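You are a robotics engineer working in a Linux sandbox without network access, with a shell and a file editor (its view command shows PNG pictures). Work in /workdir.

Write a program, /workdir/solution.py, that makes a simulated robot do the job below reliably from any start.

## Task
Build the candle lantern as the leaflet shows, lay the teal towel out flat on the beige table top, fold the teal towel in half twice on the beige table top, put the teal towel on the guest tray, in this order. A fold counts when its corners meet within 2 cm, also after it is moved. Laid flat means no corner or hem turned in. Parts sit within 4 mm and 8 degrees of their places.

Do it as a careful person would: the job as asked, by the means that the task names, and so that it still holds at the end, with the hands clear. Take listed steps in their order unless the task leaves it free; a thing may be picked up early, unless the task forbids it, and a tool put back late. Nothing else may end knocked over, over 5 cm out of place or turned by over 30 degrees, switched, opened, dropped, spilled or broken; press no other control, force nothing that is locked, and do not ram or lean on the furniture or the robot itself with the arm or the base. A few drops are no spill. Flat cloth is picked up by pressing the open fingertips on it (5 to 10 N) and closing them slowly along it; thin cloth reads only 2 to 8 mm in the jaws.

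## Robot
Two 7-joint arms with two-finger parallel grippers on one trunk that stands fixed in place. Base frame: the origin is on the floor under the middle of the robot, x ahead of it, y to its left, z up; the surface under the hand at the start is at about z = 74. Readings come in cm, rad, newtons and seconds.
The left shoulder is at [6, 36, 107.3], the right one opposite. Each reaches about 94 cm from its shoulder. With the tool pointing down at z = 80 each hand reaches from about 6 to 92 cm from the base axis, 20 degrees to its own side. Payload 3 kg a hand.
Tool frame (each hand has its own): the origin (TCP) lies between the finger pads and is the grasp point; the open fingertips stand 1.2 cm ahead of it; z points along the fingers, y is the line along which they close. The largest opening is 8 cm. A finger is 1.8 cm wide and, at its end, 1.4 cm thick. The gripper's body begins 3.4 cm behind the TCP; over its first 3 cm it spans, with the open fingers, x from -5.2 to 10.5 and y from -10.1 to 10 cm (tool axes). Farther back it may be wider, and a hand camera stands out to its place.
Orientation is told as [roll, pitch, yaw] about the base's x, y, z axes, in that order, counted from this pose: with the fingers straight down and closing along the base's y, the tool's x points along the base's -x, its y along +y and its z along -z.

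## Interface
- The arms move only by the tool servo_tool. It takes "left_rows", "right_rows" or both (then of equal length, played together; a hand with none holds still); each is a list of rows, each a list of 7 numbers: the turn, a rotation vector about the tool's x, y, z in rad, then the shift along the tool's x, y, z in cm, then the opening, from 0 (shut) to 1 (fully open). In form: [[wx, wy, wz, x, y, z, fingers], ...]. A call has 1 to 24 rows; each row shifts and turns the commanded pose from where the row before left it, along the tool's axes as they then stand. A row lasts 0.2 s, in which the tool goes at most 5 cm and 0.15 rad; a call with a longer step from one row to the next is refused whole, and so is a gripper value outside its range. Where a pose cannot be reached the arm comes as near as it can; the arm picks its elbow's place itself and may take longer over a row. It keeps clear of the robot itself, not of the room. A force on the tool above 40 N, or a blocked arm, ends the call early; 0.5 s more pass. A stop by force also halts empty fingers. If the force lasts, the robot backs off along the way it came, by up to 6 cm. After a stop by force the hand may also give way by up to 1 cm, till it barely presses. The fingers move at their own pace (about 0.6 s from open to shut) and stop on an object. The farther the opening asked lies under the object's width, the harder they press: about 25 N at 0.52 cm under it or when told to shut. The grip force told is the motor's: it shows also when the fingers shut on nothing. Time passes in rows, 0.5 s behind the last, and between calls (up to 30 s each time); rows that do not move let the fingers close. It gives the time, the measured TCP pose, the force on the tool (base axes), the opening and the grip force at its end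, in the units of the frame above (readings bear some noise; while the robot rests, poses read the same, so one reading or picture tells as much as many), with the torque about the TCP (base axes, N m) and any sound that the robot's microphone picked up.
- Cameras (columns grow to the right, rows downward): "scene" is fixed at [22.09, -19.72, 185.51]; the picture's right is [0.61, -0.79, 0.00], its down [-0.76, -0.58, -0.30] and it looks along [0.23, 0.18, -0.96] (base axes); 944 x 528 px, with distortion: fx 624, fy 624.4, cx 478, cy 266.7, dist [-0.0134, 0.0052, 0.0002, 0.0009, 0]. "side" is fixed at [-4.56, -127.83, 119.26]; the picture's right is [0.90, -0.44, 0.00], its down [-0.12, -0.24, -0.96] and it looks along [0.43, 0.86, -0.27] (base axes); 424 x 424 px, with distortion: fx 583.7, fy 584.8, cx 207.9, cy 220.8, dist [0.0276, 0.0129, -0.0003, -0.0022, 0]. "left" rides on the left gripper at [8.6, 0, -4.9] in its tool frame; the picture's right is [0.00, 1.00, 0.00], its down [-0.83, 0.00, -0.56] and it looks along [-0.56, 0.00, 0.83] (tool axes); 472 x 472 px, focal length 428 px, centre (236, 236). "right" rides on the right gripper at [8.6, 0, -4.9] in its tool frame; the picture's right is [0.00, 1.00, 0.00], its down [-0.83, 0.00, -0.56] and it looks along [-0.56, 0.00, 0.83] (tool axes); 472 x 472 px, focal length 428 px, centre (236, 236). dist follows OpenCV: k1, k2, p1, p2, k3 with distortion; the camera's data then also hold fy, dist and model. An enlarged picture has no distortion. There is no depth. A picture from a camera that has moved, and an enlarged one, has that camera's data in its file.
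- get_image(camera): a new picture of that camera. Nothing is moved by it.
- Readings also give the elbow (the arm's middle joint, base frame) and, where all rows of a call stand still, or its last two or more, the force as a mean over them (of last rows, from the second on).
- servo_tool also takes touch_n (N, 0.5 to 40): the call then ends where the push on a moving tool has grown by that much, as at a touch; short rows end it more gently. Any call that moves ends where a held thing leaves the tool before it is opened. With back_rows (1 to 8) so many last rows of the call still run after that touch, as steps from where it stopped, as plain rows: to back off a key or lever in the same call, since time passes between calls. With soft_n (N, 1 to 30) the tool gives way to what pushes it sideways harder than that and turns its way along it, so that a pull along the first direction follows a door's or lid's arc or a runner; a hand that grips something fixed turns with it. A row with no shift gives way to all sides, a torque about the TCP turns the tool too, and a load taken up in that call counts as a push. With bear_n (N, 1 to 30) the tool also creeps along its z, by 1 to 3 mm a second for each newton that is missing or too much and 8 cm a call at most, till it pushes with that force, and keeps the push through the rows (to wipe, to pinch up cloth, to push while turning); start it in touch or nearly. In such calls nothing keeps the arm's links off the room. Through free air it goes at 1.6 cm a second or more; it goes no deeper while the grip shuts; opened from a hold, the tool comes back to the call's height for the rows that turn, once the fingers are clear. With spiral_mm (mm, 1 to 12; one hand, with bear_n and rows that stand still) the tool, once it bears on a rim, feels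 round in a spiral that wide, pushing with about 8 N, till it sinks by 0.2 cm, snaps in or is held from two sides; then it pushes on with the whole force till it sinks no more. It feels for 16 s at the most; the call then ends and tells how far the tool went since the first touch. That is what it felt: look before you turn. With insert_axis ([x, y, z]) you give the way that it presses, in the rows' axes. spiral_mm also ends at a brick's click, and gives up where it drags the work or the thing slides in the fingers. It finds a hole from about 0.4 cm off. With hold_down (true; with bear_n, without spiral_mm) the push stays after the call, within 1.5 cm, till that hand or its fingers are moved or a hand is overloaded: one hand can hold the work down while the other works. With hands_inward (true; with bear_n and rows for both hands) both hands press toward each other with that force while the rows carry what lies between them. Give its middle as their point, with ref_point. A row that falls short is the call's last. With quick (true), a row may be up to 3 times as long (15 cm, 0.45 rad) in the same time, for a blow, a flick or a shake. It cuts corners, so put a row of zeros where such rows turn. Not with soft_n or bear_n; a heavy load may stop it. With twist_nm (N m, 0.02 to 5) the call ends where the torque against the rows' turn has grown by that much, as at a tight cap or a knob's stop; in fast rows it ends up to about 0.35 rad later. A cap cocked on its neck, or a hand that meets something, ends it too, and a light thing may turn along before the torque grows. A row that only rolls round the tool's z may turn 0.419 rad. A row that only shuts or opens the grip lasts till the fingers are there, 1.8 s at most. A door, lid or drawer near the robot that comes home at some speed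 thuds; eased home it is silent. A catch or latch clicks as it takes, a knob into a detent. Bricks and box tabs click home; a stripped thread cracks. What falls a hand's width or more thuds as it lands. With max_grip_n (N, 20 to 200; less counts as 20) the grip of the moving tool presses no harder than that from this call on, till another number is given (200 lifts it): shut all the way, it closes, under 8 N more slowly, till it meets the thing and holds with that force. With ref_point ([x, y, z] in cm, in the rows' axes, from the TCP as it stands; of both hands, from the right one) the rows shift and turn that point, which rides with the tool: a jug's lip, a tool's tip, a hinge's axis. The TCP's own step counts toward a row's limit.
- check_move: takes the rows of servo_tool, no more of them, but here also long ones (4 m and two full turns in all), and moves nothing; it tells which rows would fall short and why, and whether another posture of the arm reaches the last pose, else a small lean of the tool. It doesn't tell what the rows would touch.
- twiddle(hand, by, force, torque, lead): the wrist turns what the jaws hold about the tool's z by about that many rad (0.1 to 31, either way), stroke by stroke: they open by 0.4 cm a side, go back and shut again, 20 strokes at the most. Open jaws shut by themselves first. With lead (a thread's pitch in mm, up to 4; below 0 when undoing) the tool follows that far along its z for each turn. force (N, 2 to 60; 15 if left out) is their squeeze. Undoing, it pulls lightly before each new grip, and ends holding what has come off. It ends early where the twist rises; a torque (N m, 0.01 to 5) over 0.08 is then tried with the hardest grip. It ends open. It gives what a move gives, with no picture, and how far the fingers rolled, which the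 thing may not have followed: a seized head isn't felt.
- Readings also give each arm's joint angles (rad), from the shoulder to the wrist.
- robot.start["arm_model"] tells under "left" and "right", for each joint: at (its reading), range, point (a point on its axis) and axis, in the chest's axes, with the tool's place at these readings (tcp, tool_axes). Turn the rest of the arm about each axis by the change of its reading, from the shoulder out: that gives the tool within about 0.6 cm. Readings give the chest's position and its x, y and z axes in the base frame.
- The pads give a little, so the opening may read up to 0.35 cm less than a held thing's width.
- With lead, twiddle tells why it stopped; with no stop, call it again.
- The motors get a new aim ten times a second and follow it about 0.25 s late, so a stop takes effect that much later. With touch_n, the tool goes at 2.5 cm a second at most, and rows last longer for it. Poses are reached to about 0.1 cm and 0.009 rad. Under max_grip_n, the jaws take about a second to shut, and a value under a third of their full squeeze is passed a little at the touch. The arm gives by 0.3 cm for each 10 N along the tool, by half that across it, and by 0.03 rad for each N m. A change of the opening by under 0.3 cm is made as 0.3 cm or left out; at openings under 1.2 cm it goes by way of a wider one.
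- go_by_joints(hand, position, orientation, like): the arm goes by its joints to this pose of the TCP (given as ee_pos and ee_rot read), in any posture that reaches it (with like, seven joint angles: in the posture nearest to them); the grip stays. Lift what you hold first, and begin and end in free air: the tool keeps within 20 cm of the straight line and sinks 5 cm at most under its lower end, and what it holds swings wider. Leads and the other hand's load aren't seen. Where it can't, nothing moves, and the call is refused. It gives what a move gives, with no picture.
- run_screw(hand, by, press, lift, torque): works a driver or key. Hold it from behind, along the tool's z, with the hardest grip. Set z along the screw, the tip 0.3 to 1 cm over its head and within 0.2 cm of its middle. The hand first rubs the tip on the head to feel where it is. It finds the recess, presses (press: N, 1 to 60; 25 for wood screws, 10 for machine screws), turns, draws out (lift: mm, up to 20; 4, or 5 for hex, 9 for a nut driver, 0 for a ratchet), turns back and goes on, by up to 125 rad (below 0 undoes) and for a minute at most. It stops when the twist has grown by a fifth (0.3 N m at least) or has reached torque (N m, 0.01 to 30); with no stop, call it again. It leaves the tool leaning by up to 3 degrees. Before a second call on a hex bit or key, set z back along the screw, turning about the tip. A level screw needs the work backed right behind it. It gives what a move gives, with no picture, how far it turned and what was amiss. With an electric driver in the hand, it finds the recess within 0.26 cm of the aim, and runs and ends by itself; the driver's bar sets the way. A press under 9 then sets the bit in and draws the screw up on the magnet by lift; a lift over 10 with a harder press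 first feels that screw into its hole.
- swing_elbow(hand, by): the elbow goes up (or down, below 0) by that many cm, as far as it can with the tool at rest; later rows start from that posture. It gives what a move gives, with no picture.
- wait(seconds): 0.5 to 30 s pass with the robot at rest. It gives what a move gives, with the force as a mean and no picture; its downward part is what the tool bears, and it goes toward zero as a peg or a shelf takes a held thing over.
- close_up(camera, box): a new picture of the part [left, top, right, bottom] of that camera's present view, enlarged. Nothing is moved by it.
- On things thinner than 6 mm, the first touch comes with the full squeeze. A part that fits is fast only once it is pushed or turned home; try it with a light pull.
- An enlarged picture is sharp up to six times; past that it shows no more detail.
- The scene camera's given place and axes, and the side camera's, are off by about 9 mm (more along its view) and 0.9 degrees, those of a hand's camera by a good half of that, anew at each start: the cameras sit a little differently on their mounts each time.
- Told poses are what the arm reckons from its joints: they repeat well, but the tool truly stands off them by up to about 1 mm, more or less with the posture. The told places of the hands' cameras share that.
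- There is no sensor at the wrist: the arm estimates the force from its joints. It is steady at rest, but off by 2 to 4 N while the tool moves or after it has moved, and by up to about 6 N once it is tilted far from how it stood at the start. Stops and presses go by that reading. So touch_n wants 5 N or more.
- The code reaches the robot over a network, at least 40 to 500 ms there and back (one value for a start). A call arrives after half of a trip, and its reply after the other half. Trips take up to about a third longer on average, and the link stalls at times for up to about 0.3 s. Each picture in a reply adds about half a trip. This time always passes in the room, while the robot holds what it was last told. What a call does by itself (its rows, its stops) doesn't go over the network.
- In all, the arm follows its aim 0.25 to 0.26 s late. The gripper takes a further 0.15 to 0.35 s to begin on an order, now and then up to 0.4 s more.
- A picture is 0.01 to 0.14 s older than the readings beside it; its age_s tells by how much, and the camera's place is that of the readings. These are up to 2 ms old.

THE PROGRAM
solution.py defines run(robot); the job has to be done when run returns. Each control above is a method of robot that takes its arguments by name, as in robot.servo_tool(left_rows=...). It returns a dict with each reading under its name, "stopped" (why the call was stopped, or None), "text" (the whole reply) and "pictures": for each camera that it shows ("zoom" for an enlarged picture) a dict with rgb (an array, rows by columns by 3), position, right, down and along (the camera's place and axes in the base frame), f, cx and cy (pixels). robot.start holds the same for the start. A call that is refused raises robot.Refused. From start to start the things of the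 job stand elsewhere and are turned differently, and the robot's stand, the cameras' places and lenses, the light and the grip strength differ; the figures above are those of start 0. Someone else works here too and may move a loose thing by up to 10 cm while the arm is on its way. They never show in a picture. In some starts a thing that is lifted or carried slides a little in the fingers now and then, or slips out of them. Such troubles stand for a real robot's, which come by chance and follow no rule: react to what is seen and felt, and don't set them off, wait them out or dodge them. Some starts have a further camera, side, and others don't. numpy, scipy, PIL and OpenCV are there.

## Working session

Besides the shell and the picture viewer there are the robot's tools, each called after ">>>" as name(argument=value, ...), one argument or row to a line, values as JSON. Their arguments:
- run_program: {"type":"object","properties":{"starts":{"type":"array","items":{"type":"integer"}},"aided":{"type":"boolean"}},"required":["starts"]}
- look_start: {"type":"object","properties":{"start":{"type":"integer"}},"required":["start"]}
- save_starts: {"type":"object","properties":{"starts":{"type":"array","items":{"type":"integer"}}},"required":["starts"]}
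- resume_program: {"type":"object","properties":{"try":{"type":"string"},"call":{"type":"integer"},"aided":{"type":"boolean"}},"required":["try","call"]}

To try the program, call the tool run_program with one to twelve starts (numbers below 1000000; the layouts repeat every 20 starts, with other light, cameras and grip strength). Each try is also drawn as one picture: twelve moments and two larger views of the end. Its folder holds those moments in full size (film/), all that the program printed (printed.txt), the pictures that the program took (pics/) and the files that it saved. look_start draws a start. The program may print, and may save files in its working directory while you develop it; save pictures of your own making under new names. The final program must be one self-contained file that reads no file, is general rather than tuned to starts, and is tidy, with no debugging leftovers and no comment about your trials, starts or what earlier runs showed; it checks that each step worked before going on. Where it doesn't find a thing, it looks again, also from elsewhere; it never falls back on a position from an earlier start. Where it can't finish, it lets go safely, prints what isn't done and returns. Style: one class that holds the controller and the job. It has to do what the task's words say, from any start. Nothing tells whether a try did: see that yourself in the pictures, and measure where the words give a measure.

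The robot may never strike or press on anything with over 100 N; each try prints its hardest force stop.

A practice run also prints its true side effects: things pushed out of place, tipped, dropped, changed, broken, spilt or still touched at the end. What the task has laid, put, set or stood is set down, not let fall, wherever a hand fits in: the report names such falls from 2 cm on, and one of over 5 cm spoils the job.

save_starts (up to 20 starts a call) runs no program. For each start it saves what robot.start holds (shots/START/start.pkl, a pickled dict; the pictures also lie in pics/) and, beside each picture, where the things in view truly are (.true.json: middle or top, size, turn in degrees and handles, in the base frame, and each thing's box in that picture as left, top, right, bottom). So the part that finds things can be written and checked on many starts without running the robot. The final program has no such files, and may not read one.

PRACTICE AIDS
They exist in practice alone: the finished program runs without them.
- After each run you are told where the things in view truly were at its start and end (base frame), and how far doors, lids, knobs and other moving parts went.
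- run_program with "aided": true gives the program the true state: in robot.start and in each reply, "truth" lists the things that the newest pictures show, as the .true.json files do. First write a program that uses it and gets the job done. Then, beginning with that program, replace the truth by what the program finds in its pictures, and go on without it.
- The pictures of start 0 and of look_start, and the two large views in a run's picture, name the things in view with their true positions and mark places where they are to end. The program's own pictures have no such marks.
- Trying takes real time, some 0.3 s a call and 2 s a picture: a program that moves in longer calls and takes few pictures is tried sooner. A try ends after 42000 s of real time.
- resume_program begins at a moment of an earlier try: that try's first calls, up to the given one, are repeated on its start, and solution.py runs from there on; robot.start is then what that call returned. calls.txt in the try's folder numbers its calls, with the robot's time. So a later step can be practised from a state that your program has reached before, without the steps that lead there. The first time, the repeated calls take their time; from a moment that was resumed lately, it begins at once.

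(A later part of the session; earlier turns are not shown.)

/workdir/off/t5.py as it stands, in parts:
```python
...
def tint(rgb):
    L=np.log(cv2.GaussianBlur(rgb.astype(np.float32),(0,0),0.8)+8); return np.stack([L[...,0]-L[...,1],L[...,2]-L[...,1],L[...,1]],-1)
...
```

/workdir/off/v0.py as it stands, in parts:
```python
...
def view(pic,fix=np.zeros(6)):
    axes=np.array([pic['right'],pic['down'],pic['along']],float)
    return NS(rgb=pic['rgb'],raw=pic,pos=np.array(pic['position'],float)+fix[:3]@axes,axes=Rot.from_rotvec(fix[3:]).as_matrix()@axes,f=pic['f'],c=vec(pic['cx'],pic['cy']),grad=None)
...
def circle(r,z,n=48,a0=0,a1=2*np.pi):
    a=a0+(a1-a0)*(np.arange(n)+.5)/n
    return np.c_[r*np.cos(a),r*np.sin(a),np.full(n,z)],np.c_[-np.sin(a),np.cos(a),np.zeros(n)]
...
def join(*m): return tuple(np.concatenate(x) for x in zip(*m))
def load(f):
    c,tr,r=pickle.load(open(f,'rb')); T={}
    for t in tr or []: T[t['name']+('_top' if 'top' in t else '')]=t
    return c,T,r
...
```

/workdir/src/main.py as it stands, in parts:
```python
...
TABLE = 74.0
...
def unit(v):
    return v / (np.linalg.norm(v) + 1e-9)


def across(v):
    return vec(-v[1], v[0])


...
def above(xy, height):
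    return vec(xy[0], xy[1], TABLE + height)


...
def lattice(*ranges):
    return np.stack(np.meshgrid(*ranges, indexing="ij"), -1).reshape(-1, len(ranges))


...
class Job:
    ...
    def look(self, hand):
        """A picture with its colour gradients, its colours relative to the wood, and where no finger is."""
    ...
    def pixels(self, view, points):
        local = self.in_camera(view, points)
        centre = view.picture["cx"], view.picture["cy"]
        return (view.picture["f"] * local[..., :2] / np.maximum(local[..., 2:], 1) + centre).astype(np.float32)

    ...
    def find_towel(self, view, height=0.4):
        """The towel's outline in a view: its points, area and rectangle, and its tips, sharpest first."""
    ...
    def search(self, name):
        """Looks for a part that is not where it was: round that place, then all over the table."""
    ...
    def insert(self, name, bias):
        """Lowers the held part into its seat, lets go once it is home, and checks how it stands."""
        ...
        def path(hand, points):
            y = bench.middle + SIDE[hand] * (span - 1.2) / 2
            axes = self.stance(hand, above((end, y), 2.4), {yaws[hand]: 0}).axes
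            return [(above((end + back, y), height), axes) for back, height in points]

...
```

View /workdir/v/a.png

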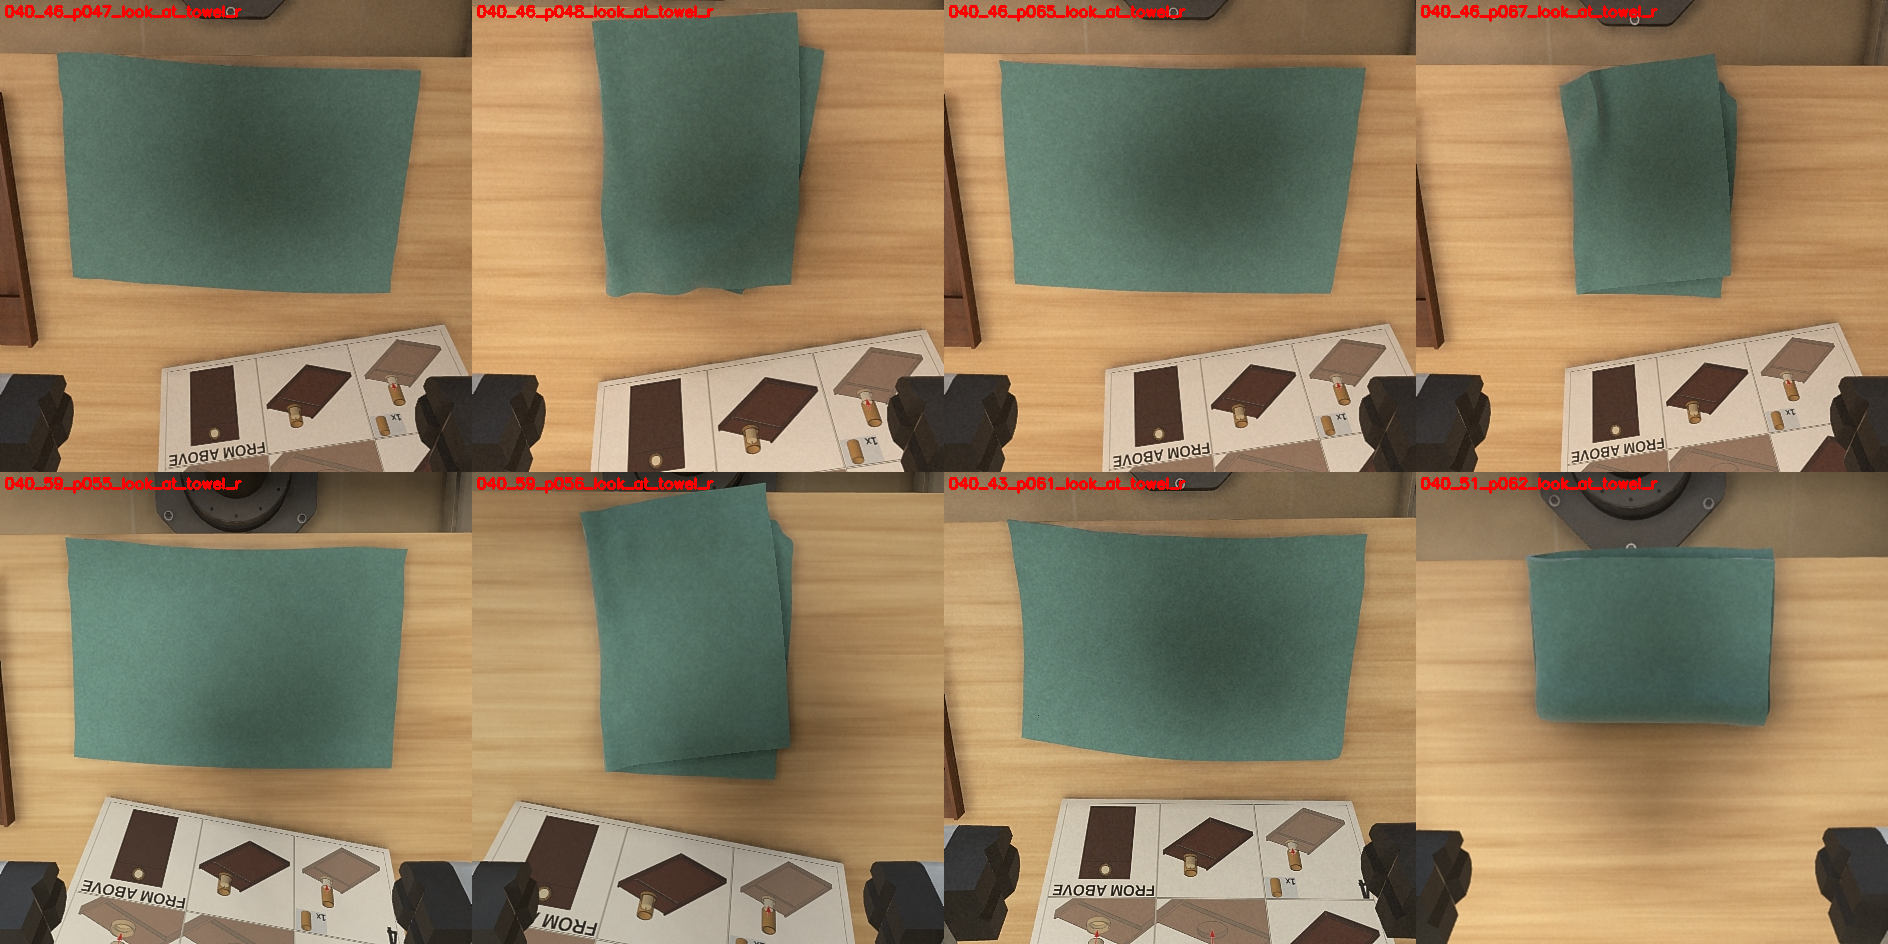

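```bash
cd /workdir && for s in 40 42 43 44 46 48 49 51 53 54 58 59; do echo == $s; grep -n "!!\|SHORT\|ELBOW\|raise_elbow" runs/040_start$s/log.txt | grep -v "held thing" | cut -c1-200 | head -22; done
```

```text
== 40
42:   !! #114 stopped in row 2 (right hand): it sank and bears again, or is held from two sides; the commanded pose is now t
109:   !! #260 stopped in row 1 (left hand): the arm was blocked; the commanded pose is now the measured one
113:595s #261  raise_elbow  -> None [31.59, 33.92, 127.5]
114:   !! #262 stopped in row 11 (left hand): the force on the tool passed its limit at 44 N (the readings are from after the
== 42
45:   !! #131 stopped in row 2 (right hand): it sank and bears again, or is held from two sides; the commanded pose is now t
== 43
45:   !! #128 stopped in row 2 (right hand): it sank and bears again, or is held from two sides; the commanded pose is now t
160:   !! #367 stopped in row 6 (left hand): the arm was blocked (forearm on something outside); the commanded pose is now th
165:   ELBOW [8.2, 50.38, 136.59]
== 44
== 46
96:   SHORT left ['take_tip'] [57.5 -12.5 90.0] [56.4 -9.7 92.2] [0.333, 0.646, 0.492, 1.604, -0.351, 1.03, -0.756]
97:   SHORT left ['pinch'] [57.0 -13.5 80.5] [56.5 -9.6 92.2] [0.333, 0.646, 0.492, 1.604, -0.351, 1.03, -0.756]
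102:   SHORT right ['let_go'] [50.0 -12.0 94.0] [55.9 -25.0 96.2] [0.147, 0.042, 0.07, 2.327, -0.005, 0.775, 0.218]
110:   SHORT left ['pinch'] [54.8 -11.2 80.5] [54.9 -10.1 90.2] [0.248, 0.658, 0.593, 1.7, -0.445, 0.922, -0.628]
115:   SHORT right ['let_go'] [50.0 -12.0 94.0] [55.9 -24.9 96.0] [-0.021, 0.045, 0.239, 2.33, -0.014, 0.763, 0.232]
== 48
83:   !! #209 stopped in row 14 (right hand): the force on the tool passed its limit at 41 N (the readings are from after th
148:   !! #337 stopped in row 8 (right hand): the force on the tool passed its limit at 40 N (the readings are from after the
== 49
74:   !! #197 stopped in row 3 (left hand): the force on the tool passed its limit at 40 N (the readings are from after the 
75:   !! #198 stopped in row 9 (left hand): the force on the tool passed its limit at 75 N (the readings are from after the 
76:   !! #199 stopped in row 2 (left hand): the force on the tool passed its limit at 70 N (the readings are from after the 
== 51
28:   !! #80 stopped in row 2 (right hand): it sank and bears again, or is held from two sides; the commanded pose is now t
32:   !! #86 stopped in row 2 (right hand): it sank and bears again, or is held from two sides; the commanded pose is now t
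36:   !! #92 stopped in row 2 (right hand): it sank and bears again, or is held from two sides; the commanded pose is now t
== 53
== 54
21:   !! #63 stopped in row 8 (right hand): the force on the tool passed its limit at 40 N (the readings are from after the
52:   !! #134 stopped in row 2 (right hand): it sank and bears again, or is held from two sides; the commanded pose is now t
66:   !! #168 stopped in row 2 (right hand): it sank and bears again, or is held from two sides; the commanded pose is now t
153:   !! #364 stopped in row 14 (right hand): the force on the tool passed its limit at 40 N (the readings are from after th
== 58
59:   !! #157 stopped in row 4 (right hand): the force on the tool passed its limit at 40 N (the readings are from after the
96:   SHORT left ['take_tip'] [60.0 -14.6 90.0] [58.8 -11.9 92.6] [0.389, 0.698, 0.431, 1.496, -0.26, 1.007, -0.007]
97:   !! #253 stopped in row 3 (right hand): the force on the tool passed its limit at 40 N (the readings are from after the
102:   !! #254 stopped in row 3 (left hand): the force on the tool passed its limit at 48 N (the readings are from after the 
== 59
129:   !! #330 stopped in row 12 (right hand): the force on the tool passed its limit at 41 N (the readings are from after th
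```

```bash
cd /workdir && ls runs/040_start40 | grep -v pkl; grep -n "" runs/040_start40/calls.txt | sed -n '255,262p' | cut -c1-250; tail -32 runs/040_start58/log.txt | grep -v '^  File\|^    \S' | sed 's/tips.*) v/ v/' | cut -c1-220; awk '/^3[4-9][0-9]s|^4[0-9][0-9]s|!!/' runs/040_start58/log.txt | sed 's/tips.*) v/ v/' | cut -c1-200 | head -30
```

```text
calls.txt
film
film.png
log.txt
pics
printed.txt
solution.py
255:255 582.3 s servo_tool
256:256 584.2 s servo_tool
257:257 586.0 s servo_tool
258:258 589.4 s servo_tool
259:259 590.6 s servo_tool
260:260 593.6 s servo_tool
261:261 595.1 s swing_elbow
262:262 597.9 s servo_tool
RuntimeError: stopped in row 3 (right hand): the force on the tool passed its limit at 40 N (the readings are from after the stop); the commanded pose is now the measured one

During handling of the above exception, another exception occurred:

Traceback (most recent call last):
RuntimeError: stopped in row 3 (left hand): the force on the tool passed its limit at 48 N (the readings are from after the stop) (hand on the other arm); the commanded pose is now the measured one
END 571.0 real 4980
   !! #157 stopped in row 4 (right hand): the force on the tool passed its limit at 40 N (the readings are from after the
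342s #171 look_at_towel  -> towel(area 1266 44.8x30.2 at [54.4 1.0] ax [-0.01 1.00]  v44 T [68.0 23.6 0.3] [39.3 22.3 1.0] [39.9 -21.3 0.4] [68.1 -20.9 1.0] open 0.98
342s #171 lies_flat  -> False 
342s #171 long_edge  -> (cost=-9.69 tips={lef:(point=[67.60 23.40] inward=[-0.64 -0.77] angle=111.70) rig:(point=[67.80 -21.00] inward=[-0.62 0.78] angle=110.94)} turn=-0.00) 
362s #176  pinch 5.0 -> () [65.9 23.2 1.9] [40.9 22.8 0.9] [41.0 -21.8 0.3] [67.3 -20.0 0.8] open 0.93 | L[65.5 20.9 77.2] g0.67 f[-2 -3 -0] R[65.7 -18.4 77.3] g0.6 f[0 -2 -1]
367s #178  stretch  -> RAISED the towel slipped out of the fingers  | L[61.9 20.5 108.0] g0.0 f[-2 -0 -1] R[61.8 -20.5 108.0] g0.41 f[-0 -1 0]
367s #178 spread_by_edge  -> RAISED the towel slipped out of the fingers 
392s #182  release  -> None [55.8 -8.7 1.2] [58.8 -10.1 0.3] [48.6 -17.8 0.3] [49.5 -18.2 1.4] open 0.29 | L[61.9 20.5 108.0] g0.0 f[-0 -2 -2] R[49.9 -14.0 78.0] g4.01 f[-2 -0 -1]
394s #184 let_go  -> None 
400s #187 look_at_towel  -> towel(area 383 24.2x22.4 at [56.8 -19.3] ax [-1.00 0.00]  v45 T [55.8 -8.6 1.2] [58.8 -10.1 0.3] [48.6 -17.8 0.3] [49.5 -18.2 1.4] open 0.29
400s #187 lies_flat  -> False 
418s #193   pinch 5.0 -> () [55.7 -8.6 1.3] [58.8 -10.1 0.3] [47.6 -16.6 0.3] [49.4 -16.4 1.3] open 0.29 | R[47.4 -13.4 77.4] g0.72 f[-1 0 -1]
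418s #193  take_tip right -> -1.57 
448s #204   pinch 6.0 -> () [63.3 -16.0 0.3] [58.0 -0.4 4.2] [48.2 -22.1 1.5] [55.1 -26.9 17.0] open 0.26 | L[57.9 -2.8 77.1] g0.46 f[-1 0 -0] R[55.9 -27.0 96.1] g0.65 f[-2 -1 -0]
448s #204  take_tip left -> 0.00 
   !! #208 stopped in row 5 (right hand): the held thing left the tool; the commanded pose is now the measured one
461s #208  stretch 30.9 -> RAISED stopped in row 5 (right hand): the held thing left the tool;  | L[61.8 27.0 108.0] g0.46 f[-0 0 -1] R[61.7 -27.0 108.0] g0.22 f[-1 -0 -0]
461s #208 spread_by_diagonal  -> RAISED stopped in row 5 (right hand): the held thing left the tool; 
480s #212  release  -> None [52.2 30.8 1.7] [42.9 12.6 1.4] [50.8 30.9 0.9] [66.7 14.7 0.8] open 0.26 | L[49.8 14.0 77.9] g4.01 f[-1 -2 0] R[49.8 -14.0 77.9] g4.01 f[-2 -0 1]
486s #216 let_go  -> None 
494s #221 look_at_towel  -> towel(area 349 27.9x21.5 at [57.1 19.9] ax [0.46 0.89]  v50 T [52.2 30.8 1.7] [41.7 13.0 0.3] [50.8 30.9 0.9] [66.7 14.7 0.8] open 0.27
494s #221 lies_flat  -> False 
494s #221 long_edge  -> None 
   !! #253 stopped in row 3 (right hand): the force on the tool passed its limit at 40 N (the readings are from after the
   !! #254 stopped in row 3 (left hand): the force on the tool passed its limit at 48 N (the readings are from after the 
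```

```bash
cd /workdir && sed -n '66,80p' runs/040_start49/log.txt | sed 's/tips.*) v/ v/' | cut -c1-230; echo; sed -n '80,85p;145,150p' runs/040_start48/log.txt | sed 's/tips.*) v/ v/' | cut -c1-230; echo; sed -n '106,115p' runs/040_start40/log.txt | sed 's/tips.*) v/ v/' | cut -c1-230; sed -n '157,168p' runs/040_start43/log.txt | cut -c1-230; sed -n '18,24p' runs/040_start54/log.txt | cut -c1-200; grep -h "stretch" runs/040_start*/log.txt | awk '{print $4,$6}' | tr '\n' ';'; cat runs/040_start58/printed.txt | head; python3 - <<'E'
import pickle,glob
for f in ['runs/040_start40/p051_look_at_towel_r.pkl','runs/040_start43/p065_look_at_towel_r.pkl','runs/040_start49/p053_look_at_towel_r.pkl']:
    p,t,s=pickle.load(open(f,'rb')); print(s['left_joint angles'],s['right_joint angles'],s['left_ee_pos'])
print([x for x in t if 'towel' in x['name']])
E
```

```text
337s #182  take_tip right -> 0.00 
345s #184  stretch 37.0 -> 52.33  | L[57.6 26.2 108.0] g0.4 f[-0 -4 -1] R[57.6 -26.1 108.0] g0.43 f[-0 2 -1]
352s #187  spread 52.3 26.0 -> None [58.2 -9.4 0.3] [39.3 -28.5 2.1] [58.1 9.3 1.0] [40.4 28.1 3.2] open 0.52 | L[39.6 25.5 76.5] g0.4 f[-1 -2 1] R[39.7 -25.5 76.5] g0.43 f[1 4 5]
360s #188  release  -> None [59.1 -11.1 0.3] [37.7 -28.8 1.5] [58.1 8.2 1.0] [34.4 22.5 2.6] open 0.58 | L[39.6 25.5 76.4] g4.0 f[-0 0 0] R[39.7 -25.5 76.5] g3.96 f[-1 0 1]
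362s #189 spread_by_diagonal  -> None 
371s #193 look_at_towel  -> towel(area 745 52.0x23.1 at [47.1 -2.3] ax [-0.07 1.00]  v51 T [59.1 -11.1 0.3] [37.6 -28.8 1.5] [58.1 8.2 1.0] [34.4 22.5 2.6] open 0.58
371s #193 lies_flat  -> False 
371s #193 long_edge  -> (cost=-2.33 tips={lef:(point=[34.20 22.80] inward=[0.50 -0.86] angle=56.60) rig:(point=[58.80 -11.00] inward=[-1.00 0.09] angle=109.43)} turn=-0.63) 
   !! #197 stopped in row 3 (left hand): the force on the tool passed its limit at 40 N (the readings are from after the 
   !! #198 stopped in row 9 (left hand): the force on the tool passed its limit at 75 N (the readings are from after the 
   !! #199 stopped in row 2 (left hand): the force on the tool passed its limit at 70 N (the readings are from after the 
387s #201  pinch 5.0 -> () [57.2 -12.5 2.1] [39.4 -28.4 1.3] [57.8 9.1 0.9] [35.7 22.5 4.8] open 0.55 | L[35.9 20.0 77.2] g0.32 f[1 0 -2] R[55.7 -10.6 77.6] g0.4 f[-1 -0 -2]
392s #203  stretch  -> 40.66  | L[57.5 20.3 108.1] g0.32 f[-0 -4 -0] R[57.5 -20.3 108.1] g0.36 f[-1 4 -1]
399s #206  spread 40.7 26.5 -> None [39.6 -22.1 1.1] [63.6 -23.7 0.3] [63.2 20.8 0.8] [40.7 21.2 3.9] open 0.84 | L[39.6 19.6 76.3] g0.32 f[0 -1 0] R[39.5 -19.6 76.5] g0.36 f[1 0 2]
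401s #207   release 6.0 -> None [42.9 -22.4 1.6] [63.6 -23.7 0.3] [63.2 20.7 0.9] [41.1 20.6 3.2] open 0.83 | L[42.5 19.6 76.3] g6.01 f[0 0 -0] R[42.4 -19.7 76.5] g6.05 f[-1 -0 -1]

390s #205 look_at_towel  -> towel(area 778 42.1x31.6 at [33.8 13.3] ax [0.79 0.61]  v49 T [58.4 15.7 0.3] [41.1 38.5 0.3] [49.3 5.3 0.5] [25.2 -9.7 2.4] open 0.61
390s #205 lies_flat  -> False 
390s #205 long_edge  -> (cost=-0.79 tips={lef:(point=[58.00 15.80] inward=[-1.00 0.07] angle=110.19) rig:(point=[25.00 -9.60] inward=[0.57 0.82] angle=68.68)} turn=0.91) 
   !! #209 stopped in row 14 (right hand): the force on the tool passed its limit at 41 N (the readings are from after th
405s #211  pinch 5.0 -> () [57.0 17.4 2.1] [43.4 37.4 0.3] [49.6 5.3 0.8] [25.6 -9.5 4.6] open 0.59 | L[54.9 16.0 77.6] g0.41 f[-0 -0 0] R[26.9 -7.0 77.2] g0.42 f[-0 1 -0]
410s #213  stretch  -> 39.27  | L[53.0 26.6 108.0] g0.4 f[-0 -3 0] R[53.0 -12.6 108.0] g0.42 f[-1 2 1]
715s #329 spread_by_edge  -> None 
726s #333 look_at_towel  -> towel(area 726 51.6x25.4 at [39.6 5.8] ax [-0.21 0.98]  v59 T [30.8 27.4 3.9] [50.0 17.9 1.4] [33.9 -21.4 1.5] [48.4 0.0 1.5] open 0.57
726s #333 lies_flat  -> False 
   !! #337 stopped in row 8 (right hand): the force on the tool passed its limit at 40 N (the readings are from after the
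734s #337   pinch 5.0 -> RAISED stopped in row 8 (right hand): the force on the tool passed  [30.8 27.4 3.9] [50.0 17.9 1.4] [33.8 -21.4 1.5] [48.4 0.0 1.5] open 0.57 | R[34.1 -18.6 77.4] g5.0 f[1 1 0]
734s #337  take_tip right -> RAISED stopped in row 8 (right hand): the force on the tool passed  

579s #254 first_fold  -> towel(area 678 31.0x23.0 at [45.3 4.8] ax [-1.00 0.02] tips [60 -6]98 [30 16]100 [31 -6]115 [60 16]126) 
DATA {"tag": "half", "t": 578.9, "K": [[30.2, 15.5, 1.5], [59.9, 15.6, 0.8], [60.9, 14.7, 0.3], [31.2, 15.2, 0.7]]}
591s #259  pinch 5.0 2.8 -> () [31.1 15.8 1.6] [58.1 14.9 4.5] [57.2 13.9 2.2] [32.0 15.4 0.7] open 0.47 | L[57.4 12.7 77.4] g0.46 f[2 -1 -0] R[56.6 -4.1 77.5] g0.8 f[2 -1 -0]
   !! #260 stopped in row 1 (left hand): the arm was blocked; the commanded pose is now the measured one
594s #260 second_fold  -> RAISED stopped in row 1 (left hand): the arm was blocked; the comma 
DATA {"tag": "packet", "t": 593.6, "K": [[31.1, 15.8, 1.6], [58.0, 14.6, 4.7], [57.2, 13.6, 2.4], [32.0, 15.4, 0.7]]}
Setback: stopped in row 1 (left hand): the arm was blocked; the commanded pose is now the measured one
595s #261  raise_elbow  -> None [31.59, 33.92, 127.5]
   !! #262 stopped in row 11 (left hand): the force on the tool passed its limit at 44 N (the readings are from after the
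598s #262 let_go  -> RAISED stopped in row 11 (left hand): the force on the tool passed  
843s #363  pinch 5.4 2.8 -> () [41.0 15.3 0.3] [66.0 14.2 2.1] [66.5 15.3 2.1] [40.6 15.5 1.5] open 0.47 | L[66.2 13.0 77.3] g0.56 f[1 -1 -3] R[65.9 -4.1 77.4] g1.2 f[0 2 -0]
848s #365   release 5.5 -> None [41.1 15.4 0.3] [43.9 14.8 3.3] [45.0 14.9 6.0] [40.7 15.5 1.5] open 0.24 | L[44.9 13.6 79.1] g5.52 f[-1 -0 -2] R[44.2 -3.9 78.9] g5.48 f[-1 3 3]
851s #366  turn_out 5.5 -> None [41.1 15.4 0.3] [41.1 15.1 2.0] [37.2 16.0 0.0] [40.6 15.6 0.9] open 0.3 | L[38.3 13.7 89.0] g5.52 f[0 -1 -3] R[37.8 -3.8 88.9] g5.48 f[0 2 2]
   !! #367 stopped in row 6 (left hand): the arm was blocked (forearm on something outside); the commanded pose is now th
853s #367  look_at_towel  -> RAISED stopped in row 6 (left hand): the arm was blocked (forearm o v65 T [41.1 15.4 0.3] [41.1 15.1 2.0] [37.2 16.0 0.0] [40.6 15.6 0.9] open 0.3
853s #367 second_fold  -> RAISED stopped in row 6 (left hand): the arm was blocked (forearm o 
DATA {"tag": "packet", "t": 853.1, "K": [[41.1, 15.4, 0.3], [41.1, 15.1, 2.0], [37.2, 16.0, 0.0], [40.6, 15.6, 0.9]]}
Setback: stopped in row 6 (left hand): the arm was blocked (forearm on something outside); the commanded pose is now the measured one
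   ELBOW [8.2, 50.38, 136.59]
856s #369 let_go  -> None 
END 856.0 real 6407
91s #58 pick right cup -> (pitch=0 bias=-0.27) T[53.6, 13.3, 83.1] tilt 0 yaw -85.0 | R[53.6 13.4 84.2] g5.74 f[2 1 0]
96s #61  sight_ring right -> ([78.97 -48.55 75.55] v23) 
96s #61  foot_offset v23 cup -> -0.28 
   !! #63 stopped in row 8 (right hand): the force on the tool passed its limit at 40 N (the readings are from after the
101s #63 insert cup -0.3 -> RAISED stopped in row 8 (right hand): the force on the tool passed  T[79.0, -48.6, 75.7] tilt 0 yaw -85.0T[65.4, -48.5, 75.1] tilt 0 yaw -90.0 | R[79.0 -48.5 76.8] g5.74 f[
Setback: stopped in row 8 (right hand): the force on the tool passed its limit at 40 N (the readings are from after the stop); the commanded pose is now the measured one
101s #63  free_spot  -> [49.80 -28.63 74.00] 
28.6 37.10;25.6 45.42;-> |;33.9 44.51;-> |;-> |;31.6 41.74;28.4 42.78;30.8 39.96;32.3 41.90;35.1 41.03;30.8 43.42;27.9 38.12;30.8 48.42;-> |;36.9 46.72;-> |;-> |;-> |;-> |;36.3 43.86;27.0 36.13;38.9 53.31;-> |;39.4 52.37;-> |;-> |;-> |;-> |;25.7 29.30;33.0 40.53;32.8 39.85;27.8 40.00;-> |;30.7 43.56;38.7 52.28;33.5 37.33;37.3 52.28;35.8 49.23;38.0 51.73;36.7 45.99;34.5 49.97;35.0 40.82;-> |;32.6 46.83;35.8 38.90;-> |;25.0 30.15;30.6 43.47;38.3 53.24;34.7 39.67;-> |;37.5 52.51;34.8 44.33;33.7 42.59;-> |;-> |;-> |;-> |;39.2 51.38;-> |;-> |;-> |;-> |;-> |;24.9 40.85;37.0 52.33;-> |;32.6 36.72;29.7 38.49;35.2 43.76;31.3 36.65;-> |;30.6 34.56;32.7 42.42;33.9 42.00;31.4 44.93;29.3 36.22;35.4 46.21;-> |;23.6 28.71;30.5 38.47;30.5 43.46;31.1 42.12;-> |;-> |;28.6 33.18;29.3 41.02;29.9 44.95;35.1 42.96;-> |;31.7 43.22;32.1 43.45;31.1 43.91;28.6 36.19;30.9 39.29;27.4 37.34;37.1 45.95;36.8 50.56;35.9 38.77;37.3 53.81;39.2 50.74;34.5 35.66;31.6 RAISED;33.5 46.14;-> |;40.6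 51.36;-> |;-> |;-> |;33.4 53.41;-> |;-> the;30.9 RAISED;32.5 41.59;25.5 46.97;-> |;-> |;33.9 41.98;24.6 31.72;27.8 43.87;32.9 52.46;-> |;-> |;-> |;33.2 42.77;[0.038, -0.126, -0.051, 1.937, -0.002, 1.335, -0.012] [0.618, 0.321, 0.068, 1.381, 0.229, 1.751, 0.696] [58.19, 36.7, 117.87]
[-0.002, -0.12, -0.105, 1.923, -0.019, 1.342, -0.101] [-1.733, -0.81, 1.815, 1.19, 0.864, 1.95, 0.295] [58.06, 41.95, 118.07]
[-0.3, -0.133, 0.185, 1.937, 0.028, 1.332, -0.126] [0.459, 0.492, 0.248, 1.136, 0.138, 1.829, 0.712] [57.95, 41.36, 118.07]
[{'name': 'teal towel', 'centre': [50.6, 4.8, 74.6], 'corners': [[36.1, -5.7, 76.9], [65.1, -6.5, 75.9], [66.1, 13.8, 74.6], [35.6, 15.9, 75.0]], 'top_z': 76.9, 'own_corners': [[36.5, 15.3, 74.3], [66.1, 13.8, 74.6], [65.0, 14.9, 75.5], [35.6, 15.9, 75.0]], 'lies_open': 0.51}]
```

View /workdir/runs/040_start40/film.png

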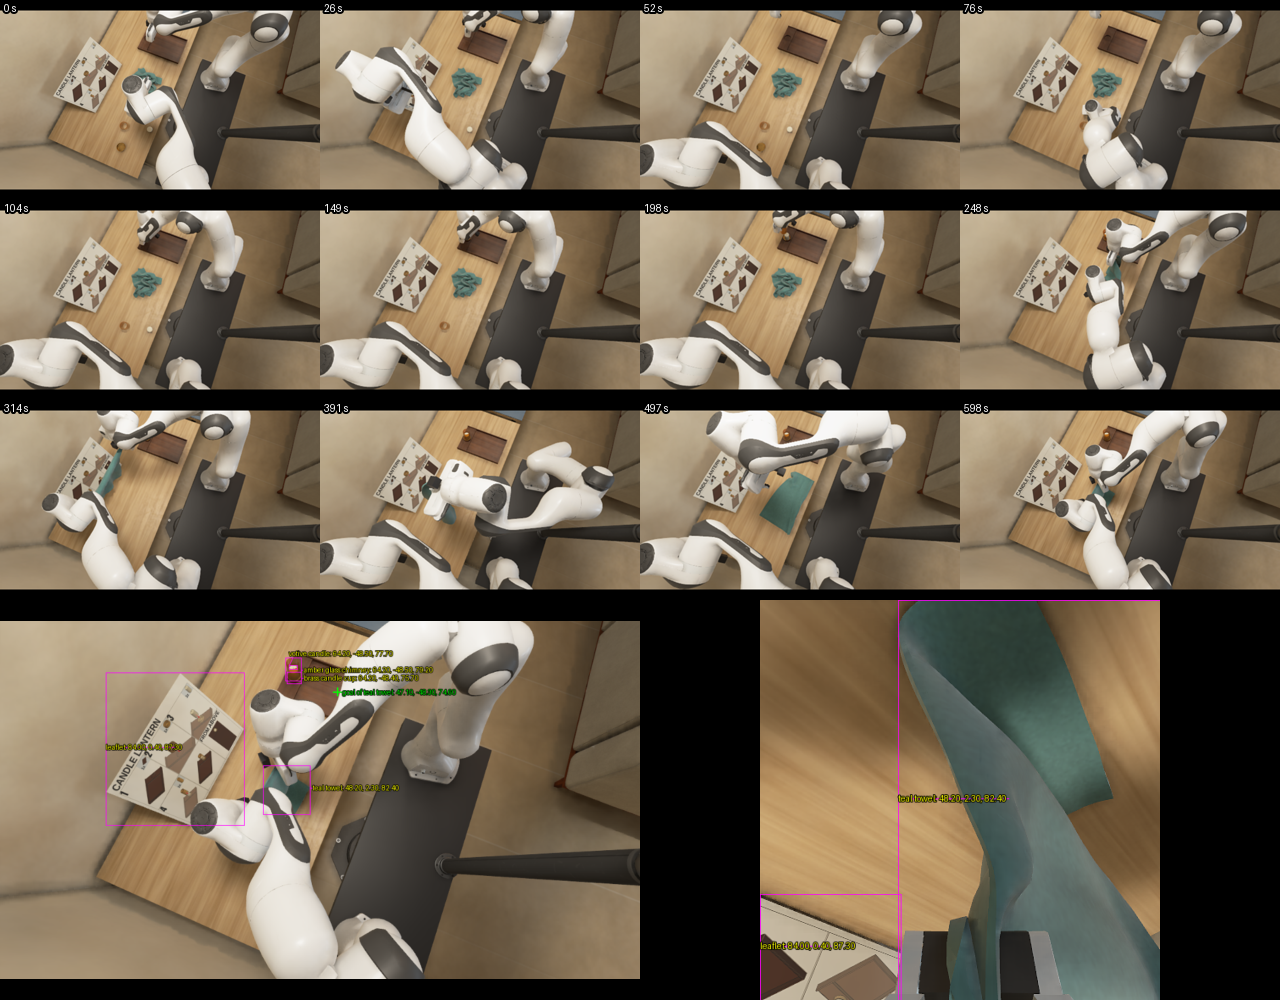

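```bash
cd /workdir && cat > tools/dd.py <<'E'
import sys,re,glob,numpy as np
def vs(s): return [np.array(v.split(),float) for v in re.findall(r'\[([-\d. ]+)\]',s)]
for d in sorted(glob.glob(f'runs/{sys.argv[1]}_start*')):
    L=open(d+'/log.txt').read().split('\n'); out=[]; blk=[]
    for i,l in enumerate(L):
        if m:=re.search(r' look_at_towel .*area (\d+) .* v(\d+)',l):
            if out: print(d[-2:],v0,' '.join(out),'=>',m[1],'v'+m[2])
            out=[]; v0=f'{m[1]}v{m[2]}'
        if ' take_tip ' in l and 'RAISED' not in l:
            h='L' if ' left ' in l else 'R'; p=[x for x in L[max(0,i-6):i] if ' pinch ' in x][-1]; K=vs(p.split('|')[0]); m=re.search(h+r'\[([-\d. ]+)\] g(\S+)',p.split('|')[1]); t=np.array(m[1].split(),float)-[0,0,75.2]
            e=[np.linalg.norm(k-t) for k in K]; k=int(np.argmin(e)); out.append(f'{h}c{k}:{e[k]:.0f}g{m[2]}')
        elif ' take_tip ' in l: out.append('X')
        if out and (m:=re.search(r' stretch \S+ -> ([\d.]+)',l)): out.append(f'[{float(m[1]):.0f}]')
E
python3 tools/dd.py 040
```

```text
40 354v37 Rc2:3g0.47 Lc0:2g0.61 [37] Rc3:3g0.44 [45] => 813 v43
40 846v44 Rc3:1g0.46 Lc1:3g0.63 [45] => 598 v48
42 373v41 Rc2:4g0.43 Lc0:4g0.76 [42] Rc2:5g0.76 [43] Lc1:6g0.83 [40] Rc3:3g0.79 [42] => 553 v51
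42 434v52 Lc1:2g0.65 Rc3:4g0.68 [43] Lc1:4g0.61 [38] Rc2:3g0.76 [48] => 699 v60
42 557v61 Lc0:3g0.32 Rc2:4g0.43 [47] => 692 v65
43 364v40 X => 418 v43
43 418v43 Rc2:2g0.4 Lc0:4g1.12 [44] Rc3:4g0.4 [36] Lc1:3g0.44 [53] => 755 v52
43 378v56 Lc3:2g0.48 Rc1:4g0.4 [52] => 741 v60
44 366v47 Rc3:2g0.75 Lc1:9g0.44 [29] Rc3:2g0.7 [41] Lc1:6g0.62 [40] Rc2:4g0.44 [40] => 667 v57
44 567v58 Lc1:4g1.25 Rc3:3g0.44 [44] Lc1:4g0.62 [52] => 700 v65
44 581v66 Rc3:2g0.79 Lc1:4g0.42 [52] => 474 v71
44 474v71 Lc1:3g0.81 Rc3:4g0.44 [49] => 493 v75
44 493v75 Rc3:2g0.66 Lc1:4g0.44 [52] => 631 v79
44 631v79 Lc0:4g0.48 Rc2:5g0.55 [46] => 699 v84
46 350v41 Rc2:5g0.68 Lc0:4g0.46 [50] => 416 v45
46 460v49 Rc0:3g0.76 X => 264 v54
46 264v54 Rc3:14g0.38 X => 307 v59
46 307v59 Rc1:9g0.44 Lc2:4g0.68 [47] => 779 v63
46 679v68 Rc0:18g0.42 Lc1:6g0.84 [30] Rc3:4g0.4 [43] Lc1:3g0.4 [53] => 738 v77
48 364v40 Rc3:1g0.67 Lc1:3g0.41 [53] => 486 v44
48 486v44 Rc3:1g0.72 Lc1:6g0.72 [44] => 609 v48
48 1054v53 Lc0:3g0.35 Rc2:4g0.66 [51] => 666 v57
48 726v59 X => 726 v61
49 360v45 Rc1:7g1.22 Lc2:3g0.61 [41] Rc1:3g0.65 [52] => 745 v51
49 370v55 Rc0:20g0.58 => 282 v58
49 282v58 X => 282 v60
49 282v60 X => 282 v62
49 282v62 X => 282 v64
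49 282v64 Rc2:1g0.72 Lc0:7g1.15 [37] Rc3:3g0.68 [38] Lc1:1g0.9 [44] Rc3:2g0.86 [37] => 602 v74
49 486v75 Rc3:5g0.58 Lc0:6g0.79 [35] Rc2:2g1.12 [42] Lc0:9g0.61 [42] Rc2:4g0.65 [45] => 817 v85
51 364v53 Rc2:5g0.56 Lc1:5g0.78 [36] Rc2:4g0.7 [46] => 680 v59
51 367v63 Lc2:11g0.86 => 278 v66
51 278v66 Lc2:14g0.67 Rc0:3g0.83 [29] Lc2:4g0.85 [38] Rc0:4g0.79 [43] Lc2:4g0.66 [42] => 769 v76Traceback (most recent call last):
  File "/workdir/tools/dd.py", line 10, in <module>
    h='L' if ' left ' in l else 'R'; p=[x for x in L[max(0,i-6):i] if ' pinch ' in x][-1]; K=vs(p.split('|')[0]); m=re.search(h+r'\[([-\d. ]+)\] g(\S+)',p.split('|')[1]); t=np.array(m[1].split(),float)-[0,0,75.2]
                                                                                                                                                                                      ~^^^
TypeError: 'NoneType' object is not subscriptable
```

```bash
cd /workdir && mkdir -p lab && cat > lab/ld.py <<'E'
import sys,pickle,glob,re,numpy as np,cv2
sys.path.insert(0,'/workdir/src'); import importlib, main as M
from main import *
class R: pass
def load(f):
    p,t,s=pickle.load(open(f,'rb')); r=R(); r.start=s; r.get_image=lambda camera:{'pictures':{camera:p}}
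    j=Job(r); j.mount=s['mount']; j.wood=dict(s['wood']); v=j.look(s['hand'])
    tw=[x for x in t or [] if x['name']=='teal towel']; K=np.array(tw[0]['own_corners']) if tw else None
    return j,v,K
def looks(run):
    for d in sorted(glob.glob(f'/workdir/runs/{run}_start*')):
        for l in open(d+'/log.txt'):
            if m:=re.search(r' look_at_towel .*area (\d+) .* v(\d+)',l):
                yield d.split('start')[1],int(m[2]),int(m[1]),glob.glob(f'{d}/p{int(m[2]):03d}*.pkl')[0]
def show(ims,cols,W=300,name='a'):
    ims=[cv2.resize(i,(W,W*i.shape[0]//i.shape[1]),interpolation=cv2.INTER_AREA) for i in ims]
    while len(ims)%cols: ims.append(ims[0]*0)
    cv2.imwrite(f'/workdir/v/{name}.png',np.vstack([np.hstack(ims[i:i+cols]) for i in range(0,len(ims),cols)]))
def img(v):
    im=v.picture['rgb'][:350,:,::-1].astype(np.float32); return np.ascontiguousarray(np.clip(im*170/np.percentile(im,80),0,255).astype(np.uint8))
E
cat > lab/t1.py <<'E'
from ld import *
def seam(j,view,a,b):
    along,side=b-a,unit(across(b-a))
    grid=lattice(np.linspace(0.08,0.92,50),np.arange(-2.5,2.55,0.1))
    pts=np.c_[a+grid[:,:1]*along+grid[:,1:]*side,np.full(len(grid),TABLE+0.8)]
    strip=cv2.remap(view.tint[...,2],j.pixels(view,pts).reshape(50,-1,2),None,cv2.INTER_LINEAR)
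    step=np.abs(ndimage.gaussian_filter(strip,(0.8,1.0),order=(0,1)))
    best=np.zeros(step.shape[1])
    for row in np.clip(step/0.02-0.5,0,1): best=ndimage.maximum_filter1d(best,5)+row
    return best.max()/50
ims=[]
for s,n,a,f in looks('040'):
    if not 400<a<870: continue
    j,v,K=load(f); t=j.find_towel(v); im=img(v)
    if t.area>0.9*t.box.length*t.box.width: continue
    for p,q in itertools.combinations([x for x in t.tips],2):
        d=np.linalg.norm(p.point-q.point)-44.6
        if -7<d<2.5 and min(p.angle,q.angle)<135:
            sc=seam(j,v,p.point,q.point); P,Q=(j.pixels(v,above(x.point,0.5)).astype(int) for x in (p,q)); c=(0,0,255) if sc<.8 else (255,255,0)
            cv2.circle(im,tuple(P),3,c,-1); cv2.circle(im,tuple(Q),3,c,-1); cv2.arrowedLine(im,tuple(P),tuple(P+(Q-P)//6),c,1); cv2.arrowedLine(im,tuple(Q),tuple(Q+(P-Q)//6),c,1)
            far,nr=(P,Q) if P[1]>Q[1] else (Q,P); cv2.putText(im,f'{sc*100:.0f}',tuple(far+(nr-far)//4),0,0.7,c,2)
    cv2.putText(im,f'{s} v{n}',(3,340),0,0.8,(0,0,255),2); ims.append(im)
print(len(ims)); show(ims[:42],7,280)
E
cd lab && python3 t1.py
```

```text
58
```

View /workdir/v/a.png

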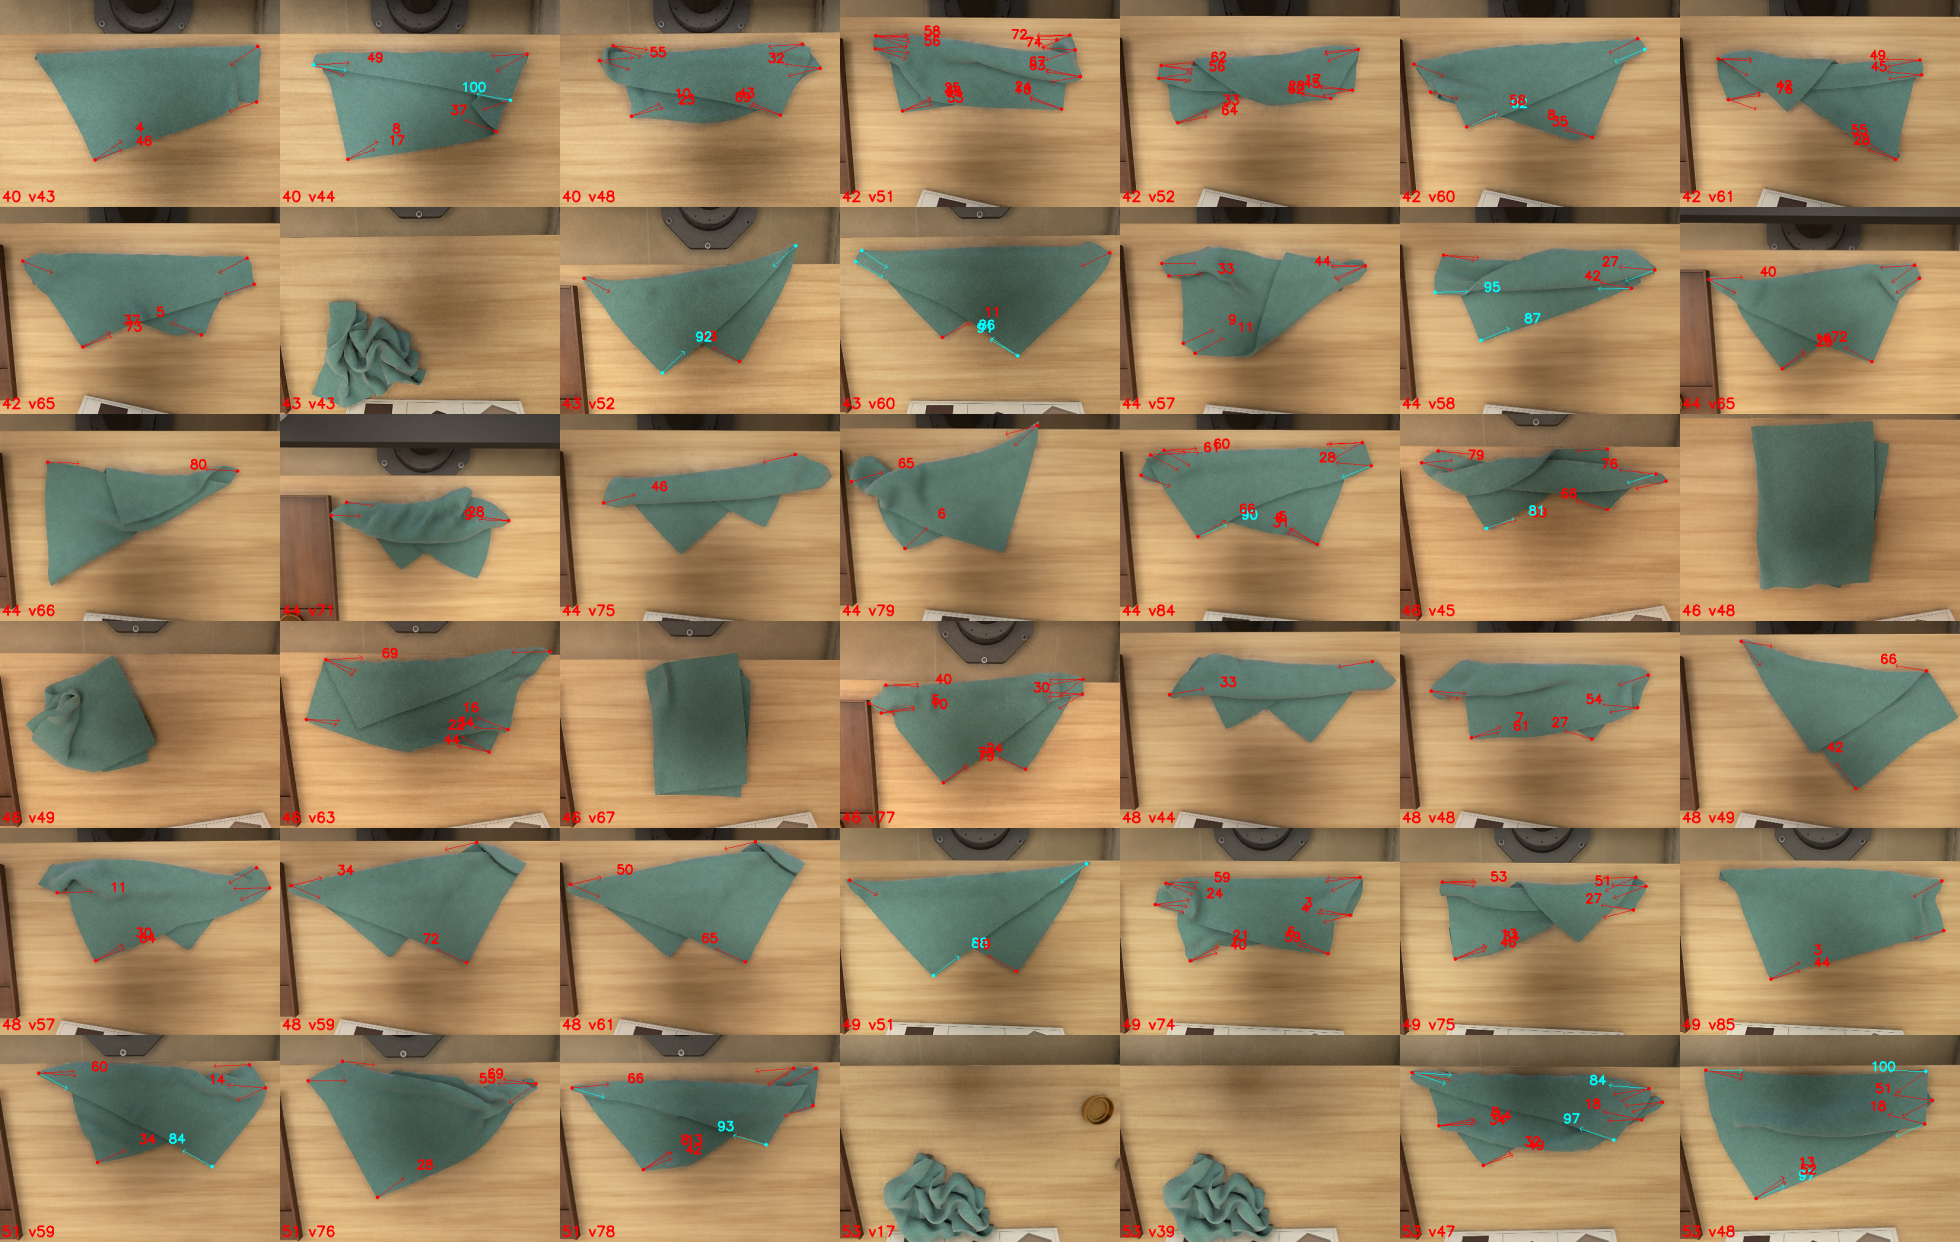

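```bash
cd /workdir/lab && cat > t2.py <<'E'
from ld import *
ims=[]
for s,n,a,f in looks('040'):
    if a<1200: continue
    j,v,K=load(f); t=j.find_towel(v); box=t.box
    cs=[box.middle+p*box.length/2*box.axis+q*box.width/2*across(box.axis) for p in(-1,1) for q in(-1,1)]
    o=[]
    for c in sorted(cs,key=lambda c:c[0]):
        tip=min(t.tips,key=lambda x:np.linalg.norm(x.point-c)); k=K[np.argmin(np.linalg.norm(K[:,:2]-c,axis=1))]
        o.append(f'{np.linalg.norm(tip.point-c):.1f}/{tip.angle:.0f}/T{np.linalg.norm(tip.point-k[:2]):.1f}z{k[2]-74:.1f}')
    print(s,n,a,' '.join(o),f'minx {t.points[:,0].min():.1f}')
    c=[]
    for k in K:
        u,w=j.pixels(v,k).astype(int); im=np.pad(img(v),((30,30),(30,30),(0,0))); c.append(cv2.resize(im[w:w+60,u:u+60],(110,110),interpolation=cv2.INTER_CUBIC))
    im=np.hstack(c); cv2.putText(im,f'{s} v{n}',(3,15),0,0.5,(0,0,255),2); ims.append(im)
show(ims,4,440)
E
python3 t2.py
```

```text
40 50 1294 1.1/115/T0.4z0.3 0.4/104/T0.3z0.5 1.1/109/T0.4z0.4 1.2/107/T0.5z0.3 minx 29.0
42 69 1299 0.5/108/T0.3z1.0 0.6/104/T0.1z1.3 0.9/115/T0.7z0.3 1.8/114/T0.4z0.5 minx 29.8
43 53 1276 0.8/111/T0.3z1.1 1.4/108/T0.3z0.3 1.7/108/T0.4z0.3 1.6/111/T0.2z0.3 minx 38.8
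43 61 1260 0.6/97/T0.2z1.1 1.5/108/T0.2z0.7 2.9/112/T0.2z0.6 1.5/128/T0.2z0.3 minx 38.6
43 64 1294 1.4/107/T0.0z1.0 0.4/103/T0.5z0.8 1.4/106/T0.4z0.3 0.9/108/T0.5z0.3 minx 40.0
46 46 1292 1.8/125/T0.6z0.0 0.6/106/T0.2z0.3 1.2/109/T0.4z0.3 1.5/103/T0.1z0.7 minx 37.6
46 47 1300 0.6/116/T0.3z0.8 1.2/108/T0.2z0.6 1.0/111/T0.1z1.0 0.9/108/T0.4z0.4 minx 38.4
46 65 1308 1.3/99/T0.4z0.5 0.5/108/T0.2z0.3 1.4/115/T0.6z0.4 1.1/115/T0.2z0.3 minx 39.4
48 62 1217 1.2/112/T0.3z0.3 0.9/109/T0.4z1.5 1.0/111/T0.5z0.4 4.9/112/T0.2z1.5 minx 28.0
49 52 1292 1.7/111/T0.5z1.4 0.7/112/T0.1z0.7 1.3/112/T0.6z0.3 1.5/117/T0.3z0.9 minx 34.2
51 60 1300 0.9/109/T0.5z0.3 0.6/115/T0.3z0.3 1.3/119/T0.4z0.3 1.2/112/T0.1z0.9 minx 35.2
54 63 1275 1.2/100/T0.2z0.1 1.4/106/T0.5z0.3 1.7/118/T0.1z0.3 1.3/112/T0.5z0.3 minx 40.8
54 85 1254 0.4/102/T0.1z0.7 1.7/101/T0.2z0.3 3.4/139/T1.9z0.3 1.2/108/T0.4z0.3 minx 41.4
58 44 1266 1.1/100/T0.1z1.0 0.7/120/T0.3z0.4 1.7/112/T0.4z0.3 2.0/111/T0.3z1.0 minx 39.2
59 55 1296 0.6/104/T0.3z0.6 1.2/105/T0.6z0.6 1.3/110/T0.2z0.3 0.8/108/T0.4z0.3 minx 29.2
59 68 1270 0.7/108/T0.2z0.3 0.9/104/T0.3z1.2 2.5/124/T0.2z0.3 1.7/104/T0.5z0.3 minx 30.0
```

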